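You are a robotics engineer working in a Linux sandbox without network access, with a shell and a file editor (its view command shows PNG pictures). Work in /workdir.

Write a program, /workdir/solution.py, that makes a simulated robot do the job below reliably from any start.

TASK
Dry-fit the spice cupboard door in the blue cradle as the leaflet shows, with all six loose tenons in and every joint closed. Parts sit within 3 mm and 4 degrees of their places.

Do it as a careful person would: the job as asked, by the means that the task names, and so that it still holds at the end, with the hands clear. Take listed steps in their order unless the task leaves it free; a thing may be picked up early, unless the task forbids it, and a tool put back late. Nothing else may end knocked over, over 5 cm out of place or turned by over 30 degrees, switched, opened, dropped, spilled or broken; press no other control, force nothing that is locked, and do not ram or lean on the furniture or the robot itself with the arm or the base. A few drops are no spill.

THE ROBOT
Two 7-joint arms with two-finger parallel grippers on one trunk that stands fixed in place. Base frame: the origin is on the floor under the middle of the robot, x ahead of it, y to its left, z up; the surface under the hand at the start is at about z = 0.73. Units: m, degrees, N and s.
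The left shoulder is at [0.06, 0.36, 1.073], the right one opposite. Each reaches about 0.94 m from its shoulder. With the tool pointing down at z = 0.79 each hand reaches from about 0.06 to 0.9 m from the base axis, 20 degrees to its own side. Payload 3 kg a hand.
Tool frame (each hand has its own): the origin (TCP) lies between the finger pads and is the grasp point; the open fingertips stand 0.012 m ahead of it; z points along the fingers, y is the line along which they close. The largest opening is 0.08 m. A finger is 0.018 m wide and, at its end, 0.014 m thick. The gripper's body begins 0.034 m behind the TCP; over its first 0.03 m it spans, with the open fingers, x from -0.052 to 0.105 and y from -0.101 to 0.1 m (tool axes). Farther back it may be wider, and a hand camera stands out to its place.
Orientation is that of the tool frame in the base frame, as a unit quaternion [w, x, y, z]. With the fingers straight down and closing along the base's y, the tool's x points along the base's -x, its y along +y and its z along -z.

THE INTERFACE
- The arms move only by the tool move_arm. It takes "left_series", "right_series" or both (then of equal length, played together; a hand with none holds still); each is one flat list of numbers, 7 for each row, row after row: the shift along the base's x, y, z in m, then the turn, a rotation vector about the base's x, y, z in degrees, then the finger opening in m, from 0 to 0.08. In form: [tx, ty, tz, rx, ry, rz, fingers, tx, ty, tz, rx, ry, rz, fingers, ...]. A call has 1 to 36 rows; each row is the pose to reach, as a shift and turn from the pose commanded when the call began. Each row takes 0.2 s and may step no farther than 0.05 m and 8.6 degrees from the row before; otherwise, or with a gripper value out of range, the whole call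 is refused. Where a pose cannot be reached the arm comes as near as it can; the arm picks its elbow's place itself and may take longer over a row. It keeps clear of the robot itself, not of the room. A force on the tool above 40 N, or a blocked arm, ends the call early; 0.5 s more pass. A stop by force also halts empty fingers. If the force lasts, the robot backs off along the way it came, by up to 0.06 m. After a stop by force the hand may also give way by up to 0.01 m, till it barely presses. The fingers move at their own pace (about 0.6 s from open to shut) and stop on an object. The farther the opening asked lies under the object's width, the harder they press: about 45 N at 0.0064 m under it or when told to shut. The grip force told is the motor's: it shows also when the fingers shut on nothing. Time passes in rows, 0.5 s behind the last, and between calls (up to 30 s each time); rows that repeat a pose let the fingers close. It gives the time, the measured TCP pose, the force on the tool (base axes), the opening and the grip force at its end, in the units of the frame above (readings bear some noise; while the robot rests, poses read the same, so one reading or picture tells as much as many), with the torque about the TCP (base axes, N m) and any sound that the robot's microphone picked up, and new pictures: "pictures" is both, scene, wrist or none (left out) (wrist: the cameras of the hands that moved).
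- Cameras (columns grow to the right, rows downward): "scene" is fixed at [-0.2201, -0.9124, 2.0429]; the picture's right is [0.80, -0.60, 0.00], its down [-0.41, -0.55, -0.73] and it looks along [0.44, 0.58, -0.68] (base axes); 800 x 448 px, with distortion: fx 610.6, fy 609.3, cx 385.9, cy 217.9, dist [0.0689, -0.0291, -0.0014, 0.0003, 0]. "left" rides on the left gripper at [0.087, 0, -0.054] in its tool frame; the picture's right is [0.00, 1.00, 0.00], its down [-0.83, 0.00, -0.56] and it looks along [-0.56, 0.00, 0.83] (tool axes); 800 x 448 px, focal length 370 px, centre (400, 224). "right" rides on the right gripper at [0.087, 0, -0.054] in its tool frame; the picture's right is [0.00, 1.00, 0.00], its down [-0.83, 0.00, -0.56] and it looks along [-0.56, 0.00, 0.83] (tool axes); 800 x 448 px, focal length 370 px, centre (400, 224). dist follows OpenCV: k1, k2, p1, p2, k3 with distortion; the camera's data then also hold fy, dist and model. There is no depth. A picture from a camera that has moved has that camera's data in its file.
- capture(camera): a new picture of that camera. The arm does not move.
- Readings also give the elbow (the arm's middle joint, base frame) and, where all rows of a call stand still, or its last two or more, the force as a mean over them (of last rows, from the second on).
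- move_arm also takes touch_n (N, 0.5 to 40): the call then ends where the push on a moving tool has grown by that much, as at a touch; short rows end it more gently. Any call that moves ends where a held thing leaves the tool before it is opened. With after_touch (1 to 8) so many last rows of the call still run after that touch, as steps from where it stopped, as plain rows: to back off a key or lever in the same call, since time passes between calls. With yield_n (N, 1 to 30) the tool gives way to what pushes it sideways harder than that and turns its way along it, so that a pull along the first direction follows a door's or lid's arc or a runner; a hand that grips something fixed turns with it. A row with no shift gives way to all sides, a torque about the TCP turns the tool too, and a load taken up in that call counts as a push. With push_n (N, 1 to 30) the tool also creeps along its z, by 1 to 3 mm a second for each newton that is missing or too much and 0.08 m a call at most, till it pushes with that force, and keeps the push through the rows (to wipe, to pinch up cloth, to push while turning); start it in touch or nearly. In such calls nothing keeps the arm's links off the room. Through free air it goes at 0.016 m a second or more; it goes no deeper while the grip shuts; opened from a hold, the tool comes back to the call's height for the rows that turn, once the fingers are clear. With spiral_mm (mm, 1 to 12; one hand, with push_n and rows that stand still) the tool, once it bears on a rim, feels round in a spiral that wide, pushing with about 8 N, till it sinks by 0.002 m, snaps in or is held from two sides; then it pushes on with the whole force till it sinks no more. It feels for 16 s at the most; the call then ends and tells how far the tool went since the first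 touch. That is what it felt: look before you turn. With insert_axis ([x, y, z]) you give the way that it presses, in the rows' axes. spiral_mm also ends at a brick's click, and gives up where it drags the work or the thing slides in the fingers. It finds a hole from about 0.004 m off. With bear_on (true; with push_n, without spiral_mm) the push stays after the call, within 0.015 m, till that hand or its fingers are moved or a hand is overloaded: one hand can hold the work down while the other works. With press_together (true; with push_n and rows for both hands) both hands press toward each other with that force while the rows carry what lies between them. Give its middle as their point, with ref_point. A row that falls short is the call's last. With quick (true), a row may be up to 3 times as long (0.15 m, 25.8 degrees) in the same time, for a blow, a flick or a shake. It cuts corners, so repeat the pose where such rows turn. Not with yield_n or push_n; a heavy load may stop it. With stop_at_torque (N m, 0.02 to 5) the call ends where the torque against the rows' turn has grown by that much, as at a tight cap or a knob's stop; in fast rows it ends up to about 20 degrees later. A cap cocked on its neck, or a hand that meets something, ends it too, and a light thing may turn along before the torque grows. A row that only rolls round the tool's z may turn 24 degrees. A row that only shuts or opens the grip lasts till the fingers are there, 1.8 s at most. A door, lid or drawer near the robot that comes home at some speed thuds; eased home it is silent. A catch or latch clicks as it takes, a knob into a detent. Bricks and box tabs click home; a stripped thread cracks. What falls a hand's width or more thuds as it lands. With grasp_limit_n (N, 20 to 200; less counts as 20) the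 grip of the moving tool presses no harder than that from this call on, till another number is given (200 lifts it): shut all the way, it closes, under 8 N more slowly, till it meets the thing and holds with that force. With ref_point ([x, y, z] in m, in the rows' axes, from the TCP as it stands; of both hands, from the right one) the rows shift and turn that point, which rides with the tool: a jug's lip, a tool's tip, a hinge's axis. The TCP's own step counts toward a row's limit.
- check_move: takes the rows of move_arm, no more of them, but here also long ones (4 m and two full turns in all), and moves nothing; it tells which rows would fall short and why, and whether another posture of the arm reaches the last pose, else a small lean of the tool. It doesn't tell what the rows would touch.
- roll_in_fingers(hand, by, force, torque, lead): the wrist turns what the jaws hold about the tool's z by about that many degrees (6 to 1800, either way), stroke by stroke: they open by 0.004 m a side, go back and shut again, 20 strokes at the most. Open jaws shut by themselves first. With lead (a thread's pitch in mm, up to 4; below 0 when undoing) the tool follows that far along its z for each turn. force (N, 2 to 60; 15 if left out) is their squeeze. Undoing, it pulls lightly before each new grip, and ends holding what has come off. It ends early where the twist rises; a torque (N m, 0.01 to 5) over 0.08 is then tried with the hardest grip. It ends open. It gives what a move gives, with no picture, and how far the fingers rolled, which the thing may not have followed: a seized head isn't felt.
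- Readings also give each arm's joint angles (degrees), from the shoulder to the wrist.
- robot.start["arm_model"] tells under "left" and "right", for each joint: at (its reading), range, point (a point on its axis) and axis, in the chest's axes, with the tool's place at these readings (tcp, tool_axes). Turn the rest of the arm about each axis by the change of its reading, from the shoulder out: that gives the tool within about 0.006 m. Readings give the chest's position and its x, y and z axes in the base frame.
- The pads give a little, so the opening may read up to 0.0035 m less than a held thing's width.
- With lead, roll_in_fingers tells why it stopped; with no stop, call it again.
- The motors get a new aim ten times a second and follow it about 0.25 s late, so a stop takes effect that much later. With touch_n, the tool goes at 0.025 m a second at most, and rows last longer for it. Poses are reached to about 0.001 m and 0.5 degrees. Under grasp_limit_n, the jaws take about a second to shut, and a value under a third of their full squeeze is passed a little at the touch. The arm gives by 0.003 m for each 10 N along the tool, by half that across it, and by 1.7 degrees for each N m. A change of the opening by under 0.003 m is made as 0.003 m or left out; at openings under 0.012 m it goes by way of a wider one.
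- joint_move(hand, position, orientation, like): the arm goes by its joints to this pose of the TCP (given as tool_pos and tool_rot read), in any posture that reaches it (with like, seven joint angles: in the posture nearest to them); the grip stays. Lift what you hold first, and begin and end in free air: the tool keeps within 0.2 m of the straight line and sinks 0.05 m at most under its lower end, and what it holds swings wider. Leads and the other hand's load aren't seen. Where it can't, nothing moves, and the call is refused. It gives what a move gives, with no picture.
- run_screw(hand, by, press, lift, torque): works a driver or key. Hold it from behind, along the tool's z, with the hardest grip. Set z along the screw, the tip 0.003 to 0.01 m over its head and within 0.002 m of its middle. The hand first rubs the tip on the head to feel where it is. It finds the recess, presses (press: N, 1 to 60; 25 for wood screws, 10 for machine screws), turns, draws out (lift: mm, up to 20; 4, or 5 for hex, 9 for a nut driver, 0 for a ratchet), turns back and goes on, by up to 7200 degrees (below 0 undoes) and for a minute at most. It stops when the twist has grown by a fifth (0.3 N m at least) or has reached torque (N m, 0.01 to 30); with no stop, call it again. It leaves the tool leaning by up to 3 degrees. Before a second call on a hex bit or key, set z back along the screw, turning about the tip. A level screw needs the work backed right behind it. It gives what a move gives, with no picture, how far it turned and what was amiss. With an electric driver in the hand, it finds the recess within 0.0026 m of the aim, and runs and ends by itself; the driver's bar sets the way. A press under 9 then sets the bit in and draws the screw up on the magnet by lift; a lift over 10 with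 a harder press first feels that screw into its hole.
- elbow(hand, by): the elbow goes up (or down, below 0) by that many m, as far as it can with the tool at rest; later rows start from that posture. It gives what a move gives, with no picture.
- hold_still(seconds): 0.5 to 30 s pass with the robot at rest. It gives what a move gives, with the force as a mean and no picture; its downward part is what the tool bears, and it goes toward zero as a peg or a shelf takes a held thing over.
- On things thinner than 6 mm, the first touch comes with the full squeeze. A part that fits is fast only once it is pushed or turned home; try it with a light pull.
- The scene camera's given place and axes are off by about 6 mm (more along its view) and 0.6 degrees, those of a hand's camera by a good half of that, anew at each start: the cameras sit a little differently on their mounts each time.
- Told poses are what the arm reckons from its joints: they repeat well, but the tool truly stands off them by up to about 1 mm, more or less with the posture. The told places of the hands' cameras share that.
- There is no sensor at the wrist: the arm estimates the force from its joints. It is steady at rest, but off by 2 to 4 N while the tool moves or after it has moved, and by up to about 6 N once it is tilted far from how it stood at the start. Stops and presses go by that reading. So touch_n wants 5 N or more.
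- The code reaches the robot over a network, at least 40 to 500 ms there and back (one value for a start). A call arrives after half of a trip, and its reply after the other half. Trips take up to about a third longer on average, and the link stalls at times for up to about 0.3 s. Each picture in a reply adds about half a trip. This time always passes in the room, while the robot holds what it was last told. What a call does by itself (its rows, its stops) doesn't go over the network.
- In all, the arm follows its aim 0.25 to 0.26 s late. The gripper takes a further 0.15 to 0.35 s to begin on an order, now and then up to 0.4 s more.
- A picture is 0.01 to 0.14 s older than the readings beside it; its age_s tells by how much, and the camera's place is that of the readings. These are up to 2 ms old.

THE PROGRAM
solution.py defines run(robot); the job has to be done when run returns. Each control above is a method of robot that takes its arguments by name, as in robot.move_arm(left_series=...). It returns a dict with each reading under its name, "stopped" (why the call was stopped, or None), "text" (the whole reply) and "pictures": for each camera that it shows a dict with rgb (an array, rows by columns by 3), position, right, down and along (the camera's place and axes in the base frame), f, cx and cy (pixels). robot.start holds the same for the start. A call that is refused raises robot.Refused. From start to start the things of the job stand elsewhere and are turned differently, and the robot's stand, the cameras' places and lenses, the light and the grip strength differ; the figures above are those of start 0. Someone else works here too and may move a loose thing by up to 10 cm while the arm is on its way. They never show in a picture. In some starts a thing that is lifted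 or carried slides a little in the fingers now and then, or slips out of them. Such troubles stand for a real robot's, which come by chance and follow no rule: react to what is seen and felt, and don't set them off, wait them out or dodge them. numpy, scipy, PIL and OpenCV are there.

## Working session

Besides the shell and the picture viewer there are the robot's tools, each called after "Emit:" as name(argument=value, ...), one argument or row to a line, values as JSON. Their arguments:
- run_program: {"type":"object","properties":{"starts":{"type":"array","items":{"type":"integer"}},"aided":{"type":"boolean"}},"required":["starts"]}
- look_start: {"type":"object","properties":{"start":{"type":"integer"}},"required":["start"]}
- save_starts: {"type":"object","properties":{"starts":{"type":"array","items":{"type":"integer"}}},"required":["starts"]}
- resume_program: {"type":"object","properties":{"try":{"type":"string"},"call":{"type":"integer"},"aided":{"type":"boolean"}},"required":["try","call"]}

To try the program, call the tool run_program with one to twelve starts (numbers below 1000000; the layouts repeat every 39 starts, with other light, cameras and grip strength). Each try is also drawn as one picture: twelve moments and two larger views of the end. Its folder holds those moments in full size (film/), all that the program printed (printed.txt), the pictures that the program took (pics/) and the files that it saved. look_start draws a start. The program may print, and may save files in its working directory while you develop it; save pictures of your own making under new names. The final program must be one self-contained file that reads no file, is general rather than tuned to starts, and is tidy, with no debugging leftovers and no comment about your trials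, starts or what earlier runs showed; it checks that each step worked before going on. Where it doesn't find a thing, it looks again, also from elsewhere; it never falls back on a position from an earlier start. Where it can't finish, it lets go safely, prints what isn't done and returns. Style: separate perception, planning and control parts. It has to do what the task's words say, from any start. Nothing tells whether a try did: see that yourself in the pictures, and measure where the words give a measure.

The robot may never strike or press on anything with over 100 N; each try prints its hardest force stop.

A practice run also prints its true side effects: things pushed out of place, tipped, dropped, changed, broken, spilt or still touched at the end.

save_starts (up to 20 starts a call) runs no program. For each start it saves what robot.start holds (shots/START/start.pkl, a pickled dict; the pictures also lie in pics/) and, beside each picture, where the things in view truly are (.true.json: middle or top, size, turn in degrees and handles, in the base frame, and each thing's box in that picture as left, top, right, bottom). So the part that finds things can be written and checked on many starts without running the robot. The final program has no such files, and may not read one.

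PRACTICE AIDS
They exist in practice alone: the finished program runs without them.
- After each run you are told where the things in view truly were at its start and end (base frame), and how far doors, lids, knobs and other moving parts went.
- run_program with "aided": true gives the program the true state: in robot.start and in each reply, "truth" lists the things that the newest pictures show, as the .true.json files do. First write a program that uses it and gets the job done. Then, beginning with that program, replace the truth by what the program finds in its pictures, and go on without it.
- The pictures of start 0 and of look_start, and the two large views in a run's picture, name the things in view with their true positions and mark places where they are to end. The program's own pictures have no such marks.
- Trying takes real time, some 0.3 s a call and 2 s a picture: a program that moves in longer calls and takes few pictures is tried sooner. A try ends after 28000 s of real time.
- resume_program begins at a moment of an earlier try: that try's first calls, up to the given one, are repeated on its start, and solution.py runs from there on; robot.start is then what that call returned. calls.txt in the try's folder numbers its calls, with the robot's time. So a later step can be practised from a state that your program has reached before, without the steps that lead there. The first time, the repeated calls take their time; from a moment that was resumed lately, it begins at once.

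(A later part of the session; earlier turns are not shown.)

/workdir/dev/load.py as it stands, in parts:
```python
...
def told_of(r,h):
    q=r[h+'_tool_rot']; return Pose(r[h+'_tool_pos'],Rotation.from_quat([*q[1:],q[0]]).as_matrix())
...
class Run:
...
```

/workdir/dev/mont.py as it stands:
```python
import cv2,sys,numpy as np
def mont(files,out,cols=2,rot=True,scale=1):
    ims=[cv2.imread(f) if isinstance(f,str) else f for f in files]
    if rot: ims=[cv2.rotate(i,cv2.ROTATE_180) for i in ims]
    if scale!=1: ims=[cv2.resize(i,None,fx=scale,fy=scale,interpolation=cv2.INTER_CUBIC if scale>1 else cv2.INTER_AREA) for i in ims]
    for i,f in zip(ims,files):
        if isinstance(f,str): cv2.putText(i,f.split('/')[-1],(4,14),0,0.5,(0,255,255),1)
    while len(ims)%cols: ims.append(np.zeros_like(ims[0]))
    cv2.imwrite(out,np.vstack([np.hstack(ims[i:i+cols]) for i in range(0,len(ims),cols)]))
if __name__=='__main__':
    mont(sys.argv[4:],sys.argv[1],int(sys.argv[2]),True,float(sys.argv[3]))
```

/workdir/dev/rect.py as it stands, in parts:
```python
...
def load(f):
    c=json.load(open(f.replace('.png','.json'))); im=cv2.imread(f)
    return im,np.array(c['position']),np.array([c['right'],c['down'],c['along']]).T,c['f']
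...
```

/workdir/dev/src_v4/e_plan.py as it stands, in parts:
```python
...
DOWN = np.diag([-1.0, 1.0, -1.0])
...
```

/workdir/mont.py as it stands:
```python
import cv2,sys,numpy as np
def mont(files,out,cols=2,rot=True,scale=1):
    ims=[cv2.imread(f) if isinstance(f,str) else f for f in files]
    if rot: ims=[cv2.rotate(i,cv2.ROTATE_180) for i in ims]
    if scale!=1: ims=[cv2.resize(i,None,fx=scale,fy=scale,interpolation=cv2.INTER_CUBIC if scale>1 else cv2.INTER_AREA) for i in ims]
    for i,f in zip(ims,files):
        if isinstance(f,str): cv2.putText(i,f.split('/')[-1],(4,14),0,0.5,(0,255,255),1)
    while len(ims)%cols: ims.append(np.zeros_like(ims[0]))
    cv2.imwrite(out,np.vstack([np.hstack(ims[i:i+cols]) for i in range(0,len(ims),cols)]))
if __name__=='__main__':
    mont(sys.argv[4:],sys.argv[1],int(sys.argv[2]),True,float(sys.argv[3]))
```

```bash
cd /workdir && cat dev/exp_hand.py | head -60; ls runs/015_start0; head -c 1500 runs/015_start0/printed.txt; cat > /tmp/oor.py <<'E'
exec(open('/workdir/dev/load.py').read())
for name,n in (('019_start198',342),('022_start213',188),('022_start218',359),('022_start220',420),('017_start121',633)):
    r=Run(name); print('==',name)
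    for k in range(n-3,n+1):
        nm,kw,rep=r.log['calls'][k-1]; h='left' if 'left_series' in kw else 'right'
        s=np.reshape(kw.get(h+'_series',np.zeros(7)),(-1,7)); p=told_of(rep,h)
        print(k,h,len(s),'last',s[-1,:6].round(3),'at',p.t.round(3),Rotation.from_matrix(p.R@DOWN).as_euler('ZYX',degrees=True).round(),'q',np.round(rep[h+'_joint angles']),rep['text'].split('\n')[0][:150] if 'clock' not in rep['text'].split('\n')[0] else '')
print(r.log['start']['arm_model']['left'])
print(r.log['calls'][632][2]['text'][:1500])
E
OMP_NUM_THREADS=1 python3 /tmp/oor.py
```

```text
np.set_printoptions(precision=1, suppress=True, linewidth=200)
def frame_of(z, y, t):
    z, y = unit(np.array(z, float)), unit(np.array(y, float)); return Pose(np.array(t) * MM, np.array([np.cross(y, z), y, z]).T)
def run(robot):
    arms = {h: Arm(robot, h) for h in HANDS}
    for a in arms.values(): a.frame = Pose(); a.calibration.kit = Pose((0, 0, 0.739))
    for a in arms.values(): a.park(); a.frame = Pose()
    def tilt(a): return (0, -np.cos(a * DEG), np.sin(a * DEG))
    configs = [("tenon flat", frame_of(tilt(20), (1, 0, 0), (0, 6, -13)), 0.022, frame_of((0, 0, -1), (0, 1, 0), (0, 0, 15.7)), 0.022),
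               ("tenon edge", frame_of((-np.cos(20 * DEG), 0, np.sin(20 * DEG)), (0, -1, 0), (2, 0, -13)), 0.008, frame_of((0, 0, -1), (0, -1, 0), (0, 0, 15.7)), 0.022),
               ("stile", frame_of((0, -1, 0), (0, 0, -1), (-55, 3, 0)), 0.045, frame_of((0, 0, -1), (0, -1, 0), (25, 0, 8.5)), 0.04)]
    for name, gA, oA, gB, oB in configs:
        print("##", name, "camera dirs", gA.R[:, 0], gB.R[:, 0], "clearance", Boxes((gA, hand_boxes(oA, oA)[:6])).clearance(Boxes((gB, hand_boxes(oB, oB)[:6]))) * 1000)
        down, across = unit(gA.R[:, 2] + gB.R[:, 2]), unit(gB.R[:, 2] - gA.R[:, 2])
        local = np.array([np.cross(across, -down), across, -down])
        best = []
        for A, B, base in (("left", "right", 0), ("right", "left", 180)):
            for psi in (0, -25, 25):
                for x in (0.42, 0.5):
                    P = Pose((x, 0, 1.08), turn(Z, base + psi) @ local)
                    c = sum(arms[h].reach.strain((P @ g).t[None], (P @ g).R[None])[0] for h, g in ((A, gA), (B, gB)))
                    best.append((c + abs(psi) / 50, A, B, psi, x, P))
        best.sort(key=lambda b: b[0]); print([(round(b[0], 1), b[1], b[3], b[4]) for b in best[:5]])
        _, A, B, _, _, P = best[0]; A, B = arms[A], arms[B]
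        A.opening, B.opening = oA, oB
        try:
            A.move(P @ gA, stride=0.045); B.move(P @ gB @ Pose((0, 0, -0.12)), stride=0.045)
            print(A.reach.angles(A.told), B.reach.angles(B.told))
            rows = B.rows([P @ gB], 0.02)
            series = [float(v) for p in rows for v in (*(p.t - B.aim.t), *rotvec_of(p.R @ B.aim.R.T) / DEG, B.opening)]
            r = robot.check_move(**{B.hand + "_series": series}); print({k: v for k, v in r.items() if k != "pictures"})
            for d in (0.06, 0.04, 0.02, 0.01, 0):
                B.play(B.rows([P @ gB @ Pose((0, 0, -d))], 0.015))
                print(d, B.aim.step_to(B.told) / spread(1, 1), B.force, B.reading["text"].split("chest axes")[-1].split("\n", 1)[1:])
            B.play([B.aim], pictures="both")
            print(A.hand, B.reading[A.hand + "_joint angles"], B.reading[B.hand + "_joint angles"], B.reading[A.hand + "_contact_force"])
        except Mishap as m: print("MISHAP", m, B.reading["text"][-400:])
        B.aim = B.told; B.play(B.rows([B.told @ Pose((0, 0, -0.12))], 0.03))
        for a in (B, A):
            a.frame = Pose(); a.move(parking_pose(a.hand), stride=0.045)
calls.txt
film
film.png
pics
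printed.txt
solution.py
## tenon flat camera dirs [ 0.  -0.3 -0.9] [-1.  0.  0.] clearance 17.393389489151936
[(np.float64(0.0), 'left', 0, 0.42), (np.float64(0.0), 'left', 0, 0.5), (np.float64(inf), 'left', -25, 0.42), (np.float64(inf), 'left', -25, 0.5), (np.float64(inf), 'left', 25, 0.42)]
[-90.6 -55.    0.4] [ 0.2  0.3 54.9]
{'stopped': None, 'text': 'every row is in reach', 'every row is in reach': '', 'truth': [{'name': 'grooved stile', 'centre': [0.495, 0.06, 0.765], 'size': [0.33, 0.02, 0.045], 'yaw': -90.0, 'tilt': 0, 'foot_top_z': [0.743, 0.788]}, {'name': 'grooved stile', 'centre': [0.565, 0.06, 0.765], 'size': [0.33, 0.02, 0.045], 'yaw': -90.0, 'tilt': 180, 'foot_top_z': [0.743, 0.788]}, {'name': 'end rail', 'centre': [0.439, 0.0, 0.801], 'size': [0.048, 0.02, 0.125], 'yaw': -150.0, 'tilt': 0, 'foot_top_z': [0.739, 0.864]}, {'name': 'twin groove rail', 'centre': [0.513, 0.421, 0.801], 'size': [0.048, 0.02, 0.125], 'yaw': -59.0, 'tilt': 0, 'foot_top_z': [0.739, 0.864]}, {'name': 'end rail', 'centre': [0.793, 0.17, 0.801], 'size': [0.048, 0.02, 0.125], 'yaw': 50.0, 'tilt': 0, 'foot_top_z': [0.739, 0.864]}, {'name': 'painted door panel', 'centre': [0.672, -0.23, 0.812], 'size': [0.104, 0.006, 0.138], 'yaw': -90.0, 'tilt': 2, 'foot_top_z': [0.743, 0.881]}, {'name': 'painted door panel', 'centre': [0.732, -0.23, 0.812], 'size': [0.104, 0.006, 0.138], 'yaw': -90.0, 'tilt': 2, 'foot_top_z': [0.743, 0.881]}, {'name': 'loose tenon', 'centre': [0.505, -0.185, 0.763], 'size': [0.022, 0.008, 0.04], == 019_start198
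339 left 17 last [ 0.12  0.    0.19 -0.05  0.13 -0.34] at [0.64 0.16 1.  ] [-90.  -0.  -0.] q [ -95.  -54.   96.  106.   56.   76. -105.] 
340 left 1 last [0. 0. 0. 0. 0. 0.] at [0.64 0.16 1.  ] [-90.  -0.  -0.] q [ -95.  -54.   96.  106.   56.   76. -105.] 
341 right 17 last [  0.06   0.49   0.02  16.91 -19.93  -9.7 ] at [ 0.39 -0.05  1.14] [ 36. -24.   0.] q [ -2. -42.  42. 144.  36.  49. -18.] 
342 right 3 last [ 0.01  0.04 -0.    1.23 -1.83 -0.72] at [ 0.39 -0.05  1.14] [ 36. -24.   0.] q [ -2. -42.  42. 144.  36.  48. -18.] 
== 022_start213
185 left 24 last [   0.05    0.02   -0.25    5.34   -8.26 -101.91] at [ 0.73 -0.01  1.07] [-4.  4. -0.] q [ 22.  60.  22.  27. -18.  99.  28.] 
186 left 1 last [-0.   -0.   -0.01  0.    0.    0.  ] at [ 0.73 -0.01  1.05] [-4.  4. -0.] q [ 20.  54.  21.  39. -15.  92.  29.] 
187 left 24 last [   0.07    0.03   -0.19   16.51    3.41 -147.54] at [ 0.74 -0.    1.03] [-20.   5.  -0.] q [ 23.  63.  20.  25. -17.  98.  11.] 
188 left 8 last [  0.02   0.01  -0.06   0.34  -3.9  -45.12] at [0.76 0.01 0.97] [-65.   2.   3.] q [ 17.  56.  21.  49. -22.  78. -31.] 
== 022_start218
356 right 15 last [ -0.25  -0.42  -0.02 -42.68  17.4  -42.54] at [ 0.34 -0.5   1.12] [45. -0. -0.] q [-68. -55.  32. 150.  26.  81. -98.] 
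357 left 24 last [ 0.15 -0.06 -0.01 35.2  35.35 84.55] at [ 0.7  -0.01  1.1 ] [-113.   -0.   11.] q [164. -63. -92.  73. -69.  86. -55.] 
358 left 6 last [-0.   -0.   -0.14 -0.   -0.   -0.  ] at [ 0.7  -0.01  0.96] [-113.   -0.   11.] q [ 161.  -70. -100.   84.  -76.   74.  -50.] 
359 left 7 last [ 0.04 -0.02 -0.01  2.28 11.18 22.61] at [ 0.71 -0.02  0.96] [-107.   -1.    9.] q [164. -78. -92.  78. -84.  84. -46.] 
== 022_start220
417 left 1 last [ 0. -0.  0.  0.  0.  0.] at [ 0.74 -0.13  0.91] [  0. -13.   1.] q [ 32.  68.  15.  37. -24.  67.  45.] 
418 left 1 last [0. 0. 0. 0. 0. 0.] at [ 0.74 -0.13  0.91] [  0. -13.   1.] q [ 32.  68.  15.  37. -24.  67.  45.] 
419 left 4 last [ 0.01 -0.    0.04  0.    0.    0.  ] at [ 0.74 -0.13  0.95] [  0. -13.   1.] q [ 35.  71.  11.  27. -20.  73.  42.] 
420 left 1 last [ 0.   -0.    0.01  0.    0.4   0.1 ] at [ 0.74 -0.13  0.95] [  0. -13.   0.] q [ 35.  71.  11.  27. -19.  73.  42.] 
== 017_start121
630 left 4 last [-0.    0.    0.02 -0.05  0.01 -0.  ] at [0.73 0.25 0.99] [-90.   0.   0.] q [ 137.  -62. -100.   87.  -61.   83.  -51.] 
631 left 1 last [0. 0. 0. 0. 0. 0.] at [0.73 0.25 0.99] [-90.   0.   0.] q [ 137.  -62. -100.   87.  -61.   83.  -50.] 
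632 left 19 last [-0.12 -0.48 -0.17 -9.9   0.04  0.74] at [ 0.66 -0.04  0.99] [-89.  -6.  -0.] q [164. -76. -90.  80. -73.  87. -26.] 
633 left 8 last [-0.05 -0.19 -0.17 -3.78 -0.04  0.09] at [ 0.66 -0.04  0.99] [-89.  -6.  -0.] q [164. -76. -90.  80. -73.  87. -26.] 
{'at': [6.41, -13.67, 6.62, 135.08, 1.84, 58.54, 11.93], 'range': [[-164.0, 164.0], [-99.0, 99.0], [-164.0, 164.0], [6.0, 174.0], [-164.0, 164.0], [-33.0, 179.0], [-209.0, 119.0]], 'point': [[0.06, 0.36, 0.0], [0.06, 0.36, 0.0], [-0.0142, 0.3683, 0.307], [0.0638, 0.35, 0.3264], [0.4259, 0.2711, 0.1962], [0.4259, 0.2711, 0.1962], [0.512, 0.2529, 0.0892]], 'axis': [[0.0, 0.0, -1.0], [0.1117, 0.9937, 0.0], [0.2349, -0.0264, -0.9717], [0.2222, 0.9746, 0.0273], [-0.8345, 0.1757, 0.5222], [0.2059, 0.9786, -0.0002], [0.0003, 0.0001, 1.0]], 'slides': [False, False, False, False, False, False, False], 'tcp': [0.5119, 0.2529, -0.0108], 'tool_axes': [[-1.0, -0.0008, 0.0003], [-0.0008, 1.0, -0.0001], [-0.0003, -0.0001, -1.0]]}
clock: 1343.7
left_tool_pos: [0.6572, -0.0424, 0.9893]
left_tool_rot: [0.037, 0.702, 0.71, -0.038]
left_contact_force: [-0.2, 0.9, -1.4]
left_torque: [0.11, -0.24, -0.26]
left_finger_gap: 0.03
left_finger_force: 0.0
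left_joint angles: [163.9, -75.7, -90.1, 79.6, -73.2, 87.0, -25.6]
left_elbow: [0.3769, 0.3661, 1.1512]
left hand out of reach, approached as far as the arm can: row 1 (row 1: joint 1 at its end (1 is at the shoulder); short by 0.013 m and 0.0 degrees)
right_tool_pos: [0.3403, -0.4998, 1.1206]
right_tool_rot: [-0.002, -0.383, 0.924, -0.001]
right_contact_force: [-0.7, 1.5, 1.0]
right_torque: [-0.12, -0.05, -0.07]
right_finger_gap: 0.0339
right_finger_force: 0.1
right_joint angles: [-141.4, 70.4, 135.7, 147.3, -41.4, 94.8, -28.6]
right_elbow: [-0.121, -0.578, 1.2351]
left joints allow a turn about the tool's z of: [180.0, -140.0]
chest position: [0.0001, 0.0, 1.0731]
chest axes: [[1.0, 0.0, 0.0], [0.0, 1.0, 0.0], [0.0, 0.0, 1.0]]
```

Emit:
run_program(
  starts=[226],
  aided=true,
)

```text
start 226: the program ran to its end; ended at 1231 s after 613 calls; force stops 0; side effects: none; picture: runs/024_start226/film.png
truly, at the start (base frame, m): grooved stile middle [0.545, 0.11, 0.765], turned -90.0 degrees; grooved stile middle [0.615, 0.11, 0.765], turned -90.0 degrees; end rail middle [0.775, 0.37, 0.801], turned -15.0 degrees; twin groove rail middle [0.848, 0.245, 0.801], turned -109.0 degrees; end rail middle [0.57, 0.466, 0.801], turned 124.0 degrees; painted door panel middle [0.722, -0.18, 0.812], turned -90.0 degrees; painted door panel middle [0.782, -0.18, 0.812], turned -90.0 degrees; loose tenon middle [0.555, -0.135, 0.763], turned -90.0 degrees; loose tenon middle [0.555, -0.182, 0.763], turned -90.0 degrees; loose tenon middle [0.555, -0.229, 0.763], turned -90.0 degrees; loose tenon middle [0.61, -0.135, 0.763], turned -90.0 degrees; loose tenon middle [0.61, -0.182, 0.763], turned -90.0 degrees; loose tenon middle [0.61, -0.229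, 0.763], turned -90.0 degrees; door kit board middle [0.675, 0.11, 0.75], turned -90.0 degrees; door cradle middle [0.735, 0.11, 0.757], turned -90.0 degrees; cross screwdriver middle [0.93, -0.201, 0.831], turned -90.0 degrees
truly, at the end (base frame, m): grooved stile middle [0.735, 0.11, 0.773], turned -90.0 degrees; grooved stile middle [0.735, 0.11, 0.943], turned -90.0 degrees; end rail middle [0.735, 0.251, 0.858], turned -90.0 degrees; twin groove rail middle [0.735, 0.11, 0.858], turned -90.0 degrees; end rail middle [0.734, -0.031, 0.858], turned 90.0 degrees; painted door panel middle [0.735, 0.18, 0.857], turned -90.0 degrees; painted door panel middle [0.735, 0.04, 0.857], turned -90.0 degrees
truly, parts that move: way bar (green end pushed in: it drives in; red: o slides from -5 (shut) to 5 (open) mm: 5 at the start, 5 to 5 on the way, 5 at the end; electric cross screwdriver shaft turns from 0 (shut) to 360 (open) degrees: 0 at the start, 0 to 0 on the way, 0 at the end
Trying anew: the left arm was stopped: stopped in row 10 (left hand): the held thing left the tool; the commanded pose is now the measured one.
Trying anew: the left arm was stopped: stopped in row 5 (left hand): the held thing left the tool; the commanded pose is now the measured one.
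Trying anew: the top stile doesn't go home.
The door is dry-fitted in the cradle.
```

```bash
cd /workdir && grep -n "===\|MISHAP\|search\|NOTE\|PRESSED\|SLID" runs/024_start226/log.txt | cut -c1-200 | sed -n '12,200p'
```

```text
43: 91 search 6 views 21s [('bottom stile', [-79.0, 420.0, 23.0], 0, 0, ' err[1.1 1.3 0.8] yaw+0 tilt0')] missing []
44: 91 === bottom stile at [-78.9 420.3  22.8] -> bottom stile [ 0.   0.  34.5] by left tool [ 0.2 -0.1  0.3] grasp [-20.   -0.    8.5] open 42/20/20 cost 2.1  clock 256.8 real 320
61:112 PRESSED bottom stile proud -0.1
64:114 === twin rail at [113.3 134.9  62.9] -> a free spot [-40.  360.   62.5] by left tool [-109.    10.     0.1] grasp [ 0.   0.  49.9] open 42/20/20 cost 2.5  clock 320.7 real 386
80:130 === tenon at [-180. -245.   24.] -> lower left tenon [  0. 141.  56.] by left tool [-90.   0.   0.] grasp [ 0.   0.  15.7] open 30/8/8 cost 0.0  clock 351.7 real 422
100:153 PRESSED lower left tenon proud -0.6
103:155 === tenon at [-180.2 -292.3   24. ] -> lower middle tenon [ 0.  0. 56.] by left tool [-90.1   0.    0.1] grasp [ 0.   0.  15.7] open 30/8/8 cost 0.0  clock 394.2 real 470
109:        SLID HELD tenon 33/0.88 at[  0.2   0.7 100.2] moved[ 0.3  0.1 -2.2  0.  -0.  -0. ] err[0.2 0.7 1.2] yaw+0 tilt0
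112:        SLID HELD tenon 46/0.80 at[ 0.6 -0.1 81.6] moved[ 0.5 -0.  -2.2  0.  -0.1 -0. ] err[0.6 0.9 0.6] yaw+0 tilt1
125:177 PRESSED lower middle tenon proud -0.7
129:179 === tenon at [-180.1 -339.5   24.1] -> lower right tenon [   0. -141.   56.] by left tool [-89.7 -10.   -0. ] grasp [ 0.   0.  17.1] open 30/8/8 cost 1.0  clock 434.5 real 514
153:205 PRESSED lower right tenon proud -1.0
157:207 === end rail at [ 40.  260.4  62.8] -> left rail [  0.  141.  119.5] by left tool [-15.7   0.1  -0.1] grasp [ 0.   0.  48.5] open 42/20/20 cost 0.0  clock 479.5 real 567
177:229 PRESSED left rail proud 0.7
180:231 === twin rail at [-41.  359.5  62.9] -> middle rail [  0.    0.  119.5] by left tool [-90.2   0.1  -0. ] grasp [ 0.   0.  48.5] open 42/20/20 cost 0.0  clock 522.1 real 612
203:256 PRESSED middle rail proud 0.7
207:258 === end rail at [-165.1  356.7   63.6] -> right rail [   0.  -141.   119.5] by left tool [-56.4 -10.    0.1] grasp [ 0.   0.  49.9] open 42/20/20 cost 1.1  clock 567.1 real 677
231:283 PRESSED right rail proud -0.4
234:286 === panel at [  -8.6 -290.4   73. ] -> the other opening [  0.  -70.5 118. ] by right tool [ 91.1 -20.   -1.8] grasp [ 0.   0.  57.4] open 28/6/6 cost 2.9  clock 619.4 real 746
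241:        SLID HELD panel 150/0.76 at[  0.7 -72.2 275.3] moved[-0.3 -0.3 -2.3 -0.1  0.5 -0.1] err[-0.3 -0.2  0.3] yaw+0 tilt0
251:307 === panel at [ -0.5 -70.9 118. ] -> left panel [  0.   70.5 118. ] by left tool [-90.6  -0.    0.1] grasp [ 0.  0. 55.] open 28/6/6 cost 0.0  clock 666.9 real 810
268:329 PRESSED left panel proud 0.8
271:333 === panel at [  46.9 -289.8   73. ] -> right panel [  0.  -70.5 118. ] by right tool [ 91.3 -20.   -2.8] grasp [ 0.   0.  57.4] open 28/6/6 cost 2.9  clock 720.9 real 879
277:        SLID HELD panel 155/0.72 at[  0.3 -72.3 253.3] moved[ -0.   -0.2 -24.7   0.1   0.4  -0.1] err[ 0.3 -0.3  0.3] yaw-1 tilt0
281:        SLID HELD panel 156/0.75 at[ -0.8 -70.8 257.5] moved[  1.3   0.  -23.7   0.    0.4  -0. ] err[-0.8  0.2  1.5] yaw-0 tilt0
290:355 PRESSED right panel proud 1.6
295:361 PRESSED right panel proud 1.5
298:365 === tenon at [-125.2 -245.1   24.1] -> upper left tenon [  0. 141. 181.] by left tool [-90.    0.3   0.7] grasp [ 0.   0.  15.7] open 30/8/8 cost 0.0  clock 781.0 real 960
318:389 PRESSED upper left tenon proud 0.3
322:392 === tenon at [-125.1 -292.2   24.2] -> upper middle tenon [  0.   0. 181.] by left tool [-89.6  -9.8   0.1] grasp [ 0.   0.  17.1] open 30/8/8 cost 0.4  clock 829.5 real 1020
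345:416 PRESSED upper middle tenon proud 0.4
350:419 === tenon at [-125.1 -339.7   24.2] -> upper right tenon [   0. -141.  181.] by right tool [90.9 -0.4 -0.2] grasp [ 0.   0.  15.7] open 30/8/8 cost 0.2  clock 878.0 real 1077
371:442 PRESSED upper right tenon proud 0.3
375:445 === top stile at [-121.3   -0.1   27.1] -> top stile [  0.    0.  204.5] by left tool [-90.  -0.  -0.] grasp [0.  0.  8.5] open 42/20/20 cost 0.0  clock 924.3 real 1137
389:        SLID HELD top stile 147/0.97 at[ -0.1  -1.2 228.3] moved[ 0.8  0.3 -1.7 -0.5 -0.   0.1] err[-0.1 -0.2  0.3] yaw-0 tilt179
395:        SLID HELD top stile 147/0.99 at[ -0.7  -0.7 230.5] moved[ 0.9  0.3 -1.7 -0.6 -0.2  0.1] err[0.3 0.3 0.5] yaw-0 tilt179
401:        SLID HELD top stile 147/0.99 at[ -1.1  -1.1 230.9] moved[ 1.1  0.1 -1.8 -0.7 -0.3  0.1] err[-0.1 -0.1 -0.1] yaw-0 tilt179
407:        SLID HELD top stile 158/0.97 at[ -0.4  -1.6 230.3] moved[ 1.  -0.2 -1.9 -0.6 -0.3  0.1] err[0.6 0.4 0.3] yaw-0 tilt179
423:        SLID HELD top stile 139/0.88 at[  0.3   1.2 229.5] moved[ 1.8 -1.  -2.5 -1.  -3.6  0.3] err[ 1.3  0.2 -0.5] yaw+1 tilt177
436:        SLID HELD top stile 173/1.00 at[ -2.3  -3.2 237.9] moved[-0.  -0.1  5.  -0.1 -4.  -0. ] err[ 0.7 -1.2  1.9] yaw+0 tilt179
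438:        SLID HELD top stile 139/0.99 at[ -1.7  -1.7 236. ] moved[ 1.5 -0.7  3.2 -0.9 -3.7  0.3] err[ 1.3  0.3 -0. ] yaw+1 tilt179
451:        SLID HELD top stile 156/0.24 at[ -2.1  -3.4 204.6] moved[  1.1   2.1 -23.2  -0.4   0.7  -1.8] err[ -2.1  -2.4 -30.4] yaw-1 tilt175
453:        SLID HELD top stile 131/0.92 at[  1.6  -0.8 234.6] moved[ 1.7 -1.   7.  -0.7 -9.2  0.5] err[ 1.6  0.2 -0.4] yaw+1 tilt175
457:        SLID HELD top stile 187/0.14 at[ -3.7  -3.2 199.5] moved[  3.2   0.  -23.4   0.    0.7  -0.2] err[  0.3  -3.2 -31.5] yaw+0 tilt179
460:        SLID HELD top stile 145/0.57 at[ -4.4  -0.8 221.1] moved[ 2.1  1.  -1.8 -0.1 -8.8 -0.1] err[-0.4 -0.8 -9.9] yaw+0 tilt179
468:524 PRESSED top stile proud 17.2
471:528 PRESSED top stile proud 17.2
474:532 PRESSED top stile proud 17.3
475:532 MISHAP the top stile doesn't go home
476:532 NOTE recover top stile  [('l', array([ -1., -16., 258.]), 0.0), ('r', array([-240., -168.,  402.]), 40.0)] clock 1061.4
479:548 search 6 views 14s [('top stile', [-0.0, -4.0, 222.0], 90, 0, ' err[-0.2 -0.4  1. ] yaw-0 tilt0')] missing []
480:549 === top stile at [ -0.2  -4.4 222. ] -> top stile [  0.    0.  204.5] by left tool [-90.2 -10.2   0.1] grasp [0.  0.  9.9] open 42/20/20 cost 0.8  clock 1113.0 real 1480
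502:573 PRESSED top stile proud 0.7
513:586 PRESSED top stile proud -0.6
522:597 PRESSED top stile proud -0.5
532:608 PRESSED top stile proud -0.8
```

```bash
cd /workdir && sed -n '340,505p' runs/024_start226/log.txt | cut -c1-190 | grep -v "low:"
```

```text
411    push -8.8 -> 3.7 off [-1.1  2.3] F[-0.3, -0.6, 22.6] at [-0.  -7.1]
412    push -11.0 -> 0.8 off [-1.1  2. ] F[0.0, -1.4, 22.2] at [-0.  -7.1]
413    push -13.4 -> 0.4 off [-0.8  2. ] F[-0.7, -0.9, 25.9] at [-0.  -7.1]
414    push -14.7 -> 0.4 off [-0.8  2. ] F[-0.7, -2.2, 28.1] at [-0.  -7.1]
415    push -0.1 -> 1.0 off [0.4 1.1] F[-1.1, 0.6, 3.1] at [-0.  -7.1]
416 PRESSED upper middle tenon proud 0.4
418 look l tcp[  0.6  -0.2 253.3] arm[ 0.1 -0.1 -0.8] kit 691/0.89
        tenon 15/0.73 at[ -0.2  -0.5 181. ] moved[ 0.   0.1 -0.  -0.6  0.  -0. ] err[-0.2 -0.5 -0. ] yaw-0 tilt4
        twin rail 131/0.91 at[  0.4  -0.5 120.5] moved[-0.  -0.1  0.  -0.   0.   0. ] err[0.4 0.5 1.5] yaw+0 tilt0
        bottom stile 7/1.00 at[ 0.1 -0.8 34.7] moved[-0.  -0.2 -0.   0.   0.  -0. ] err[0.1 0.2 0.7] yaw-0 tilt0
419 === tenon at [-125.1 -339.7   24.2] -> upper right tenon [   0. -141.  181.] by right tool [90.9 -0.4 -0.2] grasp [ 0.   0.  15.7] open 30/8/8 cost 0.2  clock 878.0 real 1077
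421 look r tcp[-124.8 -340.7   84.4] arm[ 0.3 -0.3  0.7] kit 925/0.86
        tenon 20/0.80 at[-125.  -339.7   24.2] moved[ 0.  -0.1  0.   0.   0.   0. ] err[-0.  -0.7  0.2] yaw+1 tilt0
421    catch tenon 41/0.88 moved [ 0.7  0.2 -0.3  0.6  0.   0.3]  err[-0.2 -0.  -0.1] yaw+1 tilt0
423    grip 0 gap 7.4 force 26.8
426 look r tcp[  -0.1 -143.1  243.7] arm[ 0.5 -0.1 -1. ] kit 657/0.82
        HELD tenon 39/1.00 at[  -0.2 -143.   228. ] moved[-0.   0.1  0.1  0.1  0.2 -0. ] err[-0.2  0.   1. ] yaw+0 tilt1
428 look r tcp[  -0.6 -141.7  223.2] arm[ 0.2  0.1 -0.9] kit 660/0.82
        HELD tenon 44/0.98 at[  -0.6 -141.5  207.6] moved[-0.1  0.1  0.2  0.1  0.3 -0. ] err[-0.6 -0.5  1.6] yaw+0 tilt1
429    push 14.5 -> 17.7 off [ 0.6 -0.1] F[-1.7, 0.8, 4.1] at [  -0.9 -141.9]
430    push 2.0 -> 11.8 off [1.4 0.1] F[-2.5, 0.1, 14.5] at [  -0.9 -141.9]
431    push 10.8 -> 12.0 off [ 0.3 -0.1] F[-0.9, 2.5, 0.3] at [  -0.9 -141.9]
432    grip 20 gap 20.4 force 0.1
434    grip 0 gap 0.0 force 18.9
435    push -3.0 -> 8.4 off [ 1.  -0.2] F[-0.8, 0.3, 15.4] at [  -0.9 -141.5]
436    push -7.6 -> 3.1 off [-1.6 -0.8] F[0.2, 1.2, 15.2] at [  -0.9 -141.5]
437    push -12.3 -> 0.7 off [-1.1 -0.6] F[-0.6, 0.4, 18.8] at [  -0.9 -141.5]
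438    push -15.9 -> 0.5 off [-1.2 -0.5] F[-0.8, 0.5, 22.8] at [  -0.9 -141.5]
439    push -18.3 -> 0.4 off [-0.9 -0.5] F[-1.0, -0.4, 27.6] at [  -0.9 -141.5]
440    push -19.3 -> 0.3 off [-0.6 -0.8] F[-1.2, -0.4, 28.9] at [  -0.9 -141.5]
441    push -0.2 -> 0.8 off [ 0.  -0.1] F[-1.1, 0.5, 2.2] at [  -0.9 -141.5]
442 PRESSED upper right tenon proud 0.3
444 look r tcp[  -0.8 -141.7  251.4] arm[-0.   0.3 -1.2] kit 739/0.81
        tenon 10/0.70 at[  -0.9 -141.3  181.2] moved[ 0.3  0.   0.2 -0.2  0.3  0.5] err[ 0.1 -0.3  0.2] yaw+0 tilt2
        end rail 124/0.94 at[  -0.7 -141.5  120.3] moved[ 0.3 -0.   0.1  0.   0.   0.2] err[-0.7  0.5  1.3] yaw-0 tilt0
445 === top stile at [-121.3   -0.1   27.1] -> top stile [  0.    0.  204.5] by left tool [-90.  -0.  -0.] grasp [0.  0.  8.5] open 42/20/20 cost 0.0  clock 924.3 real 1137
447 look l tcp[-120.9    0.1   80.9] arm[-0.   0.2 -0.1] kit 280/0.74
        top stile 216/1.00 at[-120.9   -0.1   27.3] moved[-0.  -0.3  0.1 -0.  -0.   0. ] err[ 0.1 -0.1  1.3] yaw-0 tilt0
449 look l tcp[-121.2    0.7   35.3] arm[0.7 0.  0.2] kit 168/0.48
        top stile 218/1.00 at[-121.    -0.1   27. ] moved[ 0.   0.1 -0.2  0.   0.  -0. ] err[-0.  -0.1  1. ] yaw-0 tilt0
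451    grip 0 gap 20.0 force 26.9
454 look l tcp[ -0.1  -0.5 258.7] arm[ 0.3  0.  -1.5] kit 402/0.97
        HELD top stile 219/1.00 at[  0.1  -0.6 249.9] moved[ 0.  -0.1 -0.1  0.  -0.1  0. ] err[ 0.1 -0.6  1.9] yaw-0 tilt0
456 look r tcp[-240.1 -168.   402.1] arm[ 0.3 -0.   0.7] kit 786/0.87
        HELD top stile 161/0.98 at[ -0.4   0.4 248.6] moved[ 1.   0.3 -1.4 -0.4  0.   0. ] err[-0.4  0.4  0.6] yaw-0 tilt0
458 look l tcp[  0.3  -1.9 238.7] arm[ 0.5  0.6 -1.1] kit 408/0.95
        HELD top stile 219/1.00 at[  0.3  -2.  229.8] moved[ 0.  -0.1 -0.2  0.  -0.2  0. ] err[ 0.3 -1.   1.8] yaw-0 tilt179
459 look r tcp[-240.1 -168.1  402. ] arm[ 0.3 -0.1  0.8] kit 787/0.86
        SLID HELD top stile 147/0.97 at[ -0.1  -1.2 228.3] moved[ 0.8  0.3 -1.7 -0.5 -0.   0.1] err[-0.1 -0.2  0.3] yaw-0 tilt179
460    push 8.0 -> 16.8 off [1.  0.6] F[-1.1, -0.2, 13.8] at [-0.3 -1.7]
461    push 26.0 -> 25.7 off [0.2 0.1] F[-0.9, -1.0, -3.0] at [-0.3 -1.7]
462 look l tcp[ -0.3  -1.5 240.9] arm[ 0.5  0.5 -1.2] kit 406/0.95
        HELD top stile 219/1.00 at[ -0.3  -1.6 232. ] moved[ 0.  -0.2 -0.2  0.  -0.4  0. ] err[ 0.7 -0.6  2. ] yaw-0 tilt179
463 look r tcp[-240.1 -168.3  402. ] arm[ 0.4 -0.2  0.8] kit 787/0.87
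        SLID HELD top stile 147/0.99 at[ -0.7  -0.7 230.5] moved[ 0.9  0.3 -1.7 -0.6 -0.2  0.1] err[0.3 0.3 0.5] yaw-0 tilt179
464    push 8.0 -> 16.8 off [ 1. -0.] F[-0.4, 1.1, 14.5] at [-0.9 -1.8]
465    push 26.0 -> 26.2 off [-0.  -0.3] F[-0.2, -1.0, -3.8] at [-0.9 -1.8]
466 look l tcp[ -0.9  -2.2 241.3] arm[ 0.4  0.5 -1.4] kit 406/0.96
        HELD top stile 219/1.00 at[ -0.8  -2.3 232.5] moved[ 0.  -0.2 -0.2  0.  -0.5  0.1] err[ 0.2 -1.3  1.5] yaw-0 tilt179
467 look r tcp[-240.1 -168.2  401.9] arm[ 0.4 -0.3  0.9] kit 786/0.87
        SLID HELD top stile 147/0.99 at[ -1.1  -1.1 230.9] moved[ 1.1  0.1 -1.8 -0.7 -0.3  0.1] err[-0.1 -0.1 -0.1] yaw-0 tilt179
468    push 8.0 -> 17.0 off [ 1.3 -0.2] F[-1.4, -0.8, 14.7] at [ 0.1 -2.6]
469    push 26.0 -> 25.9 off [-0.4 -0. ] F[0.5, -2.0, -2.9] at [ 0.1 -2.6]
470 look l tcp[ -0.4  -2.5 240.9] arm[ 0.4  0.5 -1.4] kit 410/0.97
        HELD top stile 219/1.00 at[ -0.3  -2.6 232. ] moved[ 0.  -0.2 -0.2  0.  -0.5  0.1] err[ 0.7 -0.6  2. ] yaw-0 tilt179
471 look r tcp[-240.1 -168.2  401.9] arm[ 0.4 -0.3  0.8] kit 786/0.87
        SLID HELD top stile 158/0.97 at[ -0.4  -1.6 230.3] moved[ 1.  -0.2 -1.9 -0.6 -0.3  0.1] err[0.6 0.4 0.3] yaw-0 tilt179
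472    push 8.0 -> 10.7 off [ 0.7 -0.1] F[-1.1, -2.9, 3.5] at [-0.9 -0.8]
473    push -3.0 -> 9.5 off [ 0.6 -0.9] F[0.6, -3.7, 19.7] at [-0.9 -0.8]
474    push 9.0 -> 9.9 off [-0.1 -0.4] F[1.3, -2.3, 0.5] at [-0.9 -0.8]
475    push 4.5 -> 10.5 off [-0.1 -1.9] F[0.6, -6.8, 8.7] at [-0.9  2.2]
476    push 5.5 -> 9.6 off [0.1 1.2] F[0.9, 0.1, 5.4] at [-0.9 -3.8]
477    push 4.6 -> 10.1 off [-0.8 -1.3] F[1.9, -6.5, 6.8] at [-0.9  1.2]
478    push 5.1 -> 9.5 off [-0.1  0.8] F[0.9, -0.9, 6.5] at [-0.9 -2.8]
479    push 4.5 -> 9.6 off [-0.3 -0.7] F[0.4, -5.1, 6.6] at [-0.9  0.2]
480    push -3.0 -> 9.5 off [ 0.8 -0.8] F[-1.6, -2.9, 20.4] at [-0.9 -0.8]
481    push -4.3 -> 9.4 off [-0.5 -0.1] F[0.6, -5.1, 22.2] at [-0.9 -0.8]
482    push 8.9 -> 9.5 off [-0.2  0. ] F[0.1, -2.1, 0.6] at [-0.9 -0.8]
483    push 26.0 -> 25.6 off [0.3 0.1] F[1.0, -1.4, -5.6] at [-0.9 -0.8]
484 look l tcp[ -0.5  -0.5 240.7] arm[ 0.6  0.5 -1.3] kit 409/0.93
        HELD top stile 220/1.00 at[ -0.5  -0.6 231.6] moved[ 0.  -0.1 -0.4  0.  -4.   0. ] err[ 0.5 -1.6  1.6] yaw+1 tilt177
485 look r tcp[-240.  -168.4  401.8] arm[ 0.4 -0.4  0.6] kit 787/0.87
        SLID HELD top stile 139/0.88 at[  0.3   1.2 229.5] moved[ 1.8 -1.  -2.5 -1.  -3.6  0.3] err[ 1.3  0.2 -0.5] yaw+1 tilt177
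486    push 8.0 -> 16.3 off [ 1.6 -0.2] F[0.8, -0.5, 14.0] at [-2.4 -2.9]
487    push -3.0 -> 10.8 off [1.2 0.5] F[0.9, -0.4, 23.2] at [-2.4 -2.9]
488    push 10.3 -> 11.0 off [0.1 0. ] F[1.5, -1.7, 0.8] at [-2.4 -2.9]
489    push 5.8 -> 11.0 off [-0.6 -1.3] F[1.5, -4.0, 6.2] at [-2.4  0.1]
490    push 6.0 -> 11.0 off [0.1 2.1] F[1.3, 1.9, 6.0] at [-2.4 -5.9]
491    push 6.0 -> 10.9 off [-0.7 -0.5] F[1.6, -1.4, 6.6] at [-2.4 -0.9]
492    push 5.9 -> 10.9 off [0.3 1.7] F[1.1, 1.1, 6.9] at [-2.4 -4.9]
493    push 5.9 -> 10.8 off [-0.5 -0.6] F[1.6, -2.7, 6.3] at [-2.4 -1.9]
494    push -3.0 -> 10.6 off [1.2 0.2] F[0.7, -1.2, 21.3] at [-2.4 -2.9]
495    push 10.1 -> 10.9 off [0.2 0.3] F[0.4, -1.2, 0.3] at [-2.4 -2.9]
496    push 26.0 -> 25.8 off [0.1 0.2] F[0.1, -0.8, -4.3] at [-2.4 -2.9]
497 look l tcp[ -2.4  -2.8 241.6] arm[ 0.5  0.4 -1.4] kit 382/0.96
        SLID HELD top stile 173/1.00 at[ -2.3  -3.2 237.9] moved[-0.  -0.1  5.  -0.1 -4.  -0. ] err[ 0.7 -1.2  1.9] yaw+0 tilt179
498 look r tcp[-240.1 -168.4  401.8] arm[ 0.3 -0.1  0.8] kit 787/0.87
        SLID HELD top stile 139/0.99 at[ -1.7  -1.7 236. ] moved[ 1.5 -0.7  3.2 -0.9 -3.7  0.3] err[ 1.3  0.3 -0. ] yaw+1 tilt179
499    push 8.0 -> 16.3 off [ 0.7 -0.3] F[-0.4, -0.3, 14.0] at [-0.2 -1.7]
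500    push -3.0 -> 10.5 off [ 1.5 -0.5] F[-1.1, -3.3, 23.2] at [-0.2 -1.7]
501    push 10.0 -> 10.9 off [ 0.2 -0.3] F[0.0, -1.9, 0.2] at [-0.2 -1.7]
502    push 5.5 -> 11.0 off [-0.2 -1.4] F[-0.3, -6.1, 8.1] at [-0.2  1.3]
503    push 6.0 -> 10.6 off [-0.1  1.5] F[-1.2, 1.2, 5.9] at [-0.2 -4.7]
504    push 5.6 -> 11.0 off [-0.1 -0.6] F[-0.2, -3.7, 8.6] at [-0.2  0.3]
505    push 6.0 -> 10.7 off [-0.2  0.6] F[-0.1, -0.2, 7.3] at [-0.2 -3.7]
506    push 5.7 -> 10.9 off [-0.4 -0.5] F[-0.7, -3.4, 5.9] at [-0.2 -0.7]
507    push -3.0 -> 10.6 off [ 1.1 -0.4] F[-3.0, -0.4, 21.0] at [-0.2 -1.7]
508    push 10.1 -> 10.8 off [-0.1 -0.3] F[0.5, -0.8, -1.4] at [-0.2 -1.7]
509    push 26.0 -> 26.9 off [ 0.4 -0.2] F[0.4, -2.0, -2.7] at [-0.2 -1.7]
510 look l tcp[  0.6  -2.4 236.5] arm[ 0.2  0.8 -1.3] kit 543/0.53
        SLID HELD top stile 156/0.24 at[ -2.1  -3.4 204.6] moved[  1.1   2.1 -23.2  -0.4   0.7  -1.8] err[ -2.1  -2.4 -30.4] yaw-1 tilt175
511 look r tcp[-240.  -168.4  401.8] arm[ 0.3 -0.3  0.6] kit 787/0.87
        SLID HELD top stile 131/0.92 at[  1.6  -0.8 234.6] moved[ 1.7 -1.   7.  -0.7 -9.2  0.5] err[ 1.6  0.2 -0.4] yaw+1 tilt175
512    push 8.0 -> 17.8 off [ 1.  -1.6] F[-1.2, -2.6, 15.2] at [-3.2 -1.1]
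513    push 26.0 -> 25.1 off [-0.1 -0.1] F[0.2, -1.5, -3.8] at [-3.2 -1.1]
514 look l tcp[ -3.2  -1.1 231.7] arm[ 0.3  0.8 -1. ] kit 581/0.49
        SLID HELD top stile 187/0.14 at[ -3.7  -3.2 199.5] moved[  3.2   0.  -23.4   0.    0.7  -0.2] err[  0.3  -3.2 -31.5] yaw+0 tilt179
515 look r tcp[-240.1 -168.3  401.9] arm[ 0.3 -0.2  0.6] kit 787/0.87
        SLID HELD top stile 145/0.57 at[ -4.4  -0.8 221.1] moved[ 2.1  1.  -1.8 -0.1 -8.8 -0.1] err[-0.4 -0.8 -9.9] yaw+0 tilt179
516    push 8.0 -> 8.3 off [ 0.3 -0.3] F[0.5, -0.8, -1.6] at [ 0.4 -2.6]
517    push -3.0 -> 6.8 off [ 0.5 -0.2] F[0.0, -0.9, 14.7] at [ 0.4 -2.6]
518    push 6.3 -> 6.8 off [ 0.4 -0.2] F[0.6, -0.2, -1.0] at [ 0.4 -2.6]
519    grip 32 gap 32.1 force 0.0
521    grip 0 gap 0.0 force 21.0
522    push -3.0 -> 17.2 off [1.5 0.9] F[-1.7, -0.9, 33.2] at [-0.9 -9.8]
523    push 16.7 -> 17.5 off [0.1 0.3] F[-0.7, -1.1, 2.4] at [-0.9 -9.8]
524 PRESSED top stile proud 17.2
526    push -3.0 -> 17.2 off [1.4 1.2] F[-2.3, -0.5, 33.7] at [-0.9 -3.8]
527    push 16.7 -> 17.5 off [0.1 0.6] F[-0.3, 0.5, 2.3] at [-0.9 -3.8]
528 PRESSED top stile proud 17.2
530    push -3.0 -> 17.3 off [0.9 1.1] F[-0.6, -0.3, 33.5] at [ -0.9 -15.8]
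531    push 16.8 -> 17.7 off [0.2 0.5] F[0.3, -0.4, 1.9] at [ -0.9 -15.8]
532 PRESSED top stile proud 17.3
532 MISHAP the top stile doesn't go home
532 NOTE recover top stile  [('l', array([ -1., -16., 258.]), 0.0), ('r', array([-240., -168.,  402.]), 40.0)] clock 1061.4
533    grip 12 gap 12.0 force 0.0
535    grip 52 gap 51.9 force 0.0
548 search 6 views 14s [('top stile', [-0.0, -4.0, 222.0], 90, 0, ' err[-0.2 -0.4  1. ] yaw-0 tilt0')] missing []
549 === top stile at [ -0.2  -4.4 222. ] -> top stile [  0.    0.  204.5] by left tool [-90.2 -10.2   0.1] grasp [0.  0.  9.9] open 42/20/20 cost 0.8  clock 1113.0 real 1480
551 look l tcp[ -0.1  -4.2 278.4] arm[-0.1  0.1 -1.1] kit 557/0.88
        top stile 206/1.00 at[  0.1  -4.4 223.3] moved[ 0.  -0.3  1.3  0.1 -0.2 -0. ] err[ 0.1 -0.4  2.3] yaw-0 tilt0
553    grip 0 gap 19.9 force 27.0
556 look l tcp[ -0.5   0.6 259.6] arm[ 0.   0.2 -1.1] kit 379/0.97
        HELD top stile 226/1.00 at[ -0.3   0.4 249.6] moved[-0.  -0.2 -0.2  0.   0.   0.1] err[-0.3 -0.6  1.6] yaw+0 tilt0
558 look r tcp[-211.2 -148.2  384.7] arm[ 0.3 -0.4  0.1] kit 725/0.90
        HELD top stile 173/0.97 at[ -1.3   0.8 248.7] moved[ 0.4  0.9 -1.1 -0.7 -0.2  0.4] err[-1.3 -0.2  0.7] yaw+1 tilt0
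560 look l tcp[  0.8  -1.3 238.9] arm[ 0.1  0.5 -0.8] kit 376/0.97
        HELD top stile 226/1.00 at[  0.8  -1.6 228.8] moved[-0.  -0.2 -0.2  0.  -0.   0.1] err[ 0.8 -0.6  1.8] yaw+0 tilt179
561 look r tcp[-210.8 -148.3  384.7] arm[ 0.3 -0.5  0. ] kit 726/0.90
        HELD top stile 162/0.98 at[  0.5  -1.  227.8] moved[ 0.6  0.1 -1.2 -0.9 -0.   0.1] err[0.5 0.  0.8] yaw+0 tilt179
562    push 8.0 -> 8.3 off [-0.  -0.1] F[0.4, -1.4, 0.4] at [-0.5 -1.2]
563    push -3.0 -> 0.5 off [0.4 0.5] F[-0.6, -0.7, 5.2] at [-0.5 -1.2]
564    push 0.0 -> 0.5 off [-0.1  0.4] F[-0.4, 0.3, 1.3] at [-0.5 -1.2]
565    grip 32 gap 32.1 force 0.1
567    grip 0 gap 0.0 force 20.4
568    push -3.0 -> 0.8 off [-0.4 -0.1] F[-0.1, -2.9, 8.0] at [-0.6 -8.1]
569    push -8.6 -> 0.7 off [-0.3 -0.1] F[-0.2, -3.1, 16.5] at [-0.6 -8.1]
570    push -11.7 -> 0.7 off [-1.  -0.2] F[1.0, -4.5, 21.6] at [-0.6 -8.1]
571    push -13.2 -> 0.7 off [-0.6 -0.1] F[0.5, -5.1, 25.1] at [-0.6 -8.1]
572    push 0.2 -> 0.8 off [ 0.1 -0.2] F[0.3, -2.0, 3.2] at [-0.6 -8.1]
573 PRESSED top stile proud 0.7
575 look l tcp[ -0.8  -1.8 270.5] arm[-0.1  0.1 -0.9] kit 647/0.90
        top stile 204/1.00 at[ -0.4  -1.  205.6] moved[-0.1 -0.4  1.1 -0.1 -0.1 -0. ] err[ 0.6 -1.   1.6] yaw-0 tilt0
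578 look l tcp[ -0.9 140.3 283.5] arm[ 0.6 -0.8  0.7] kit 550/0.77
```

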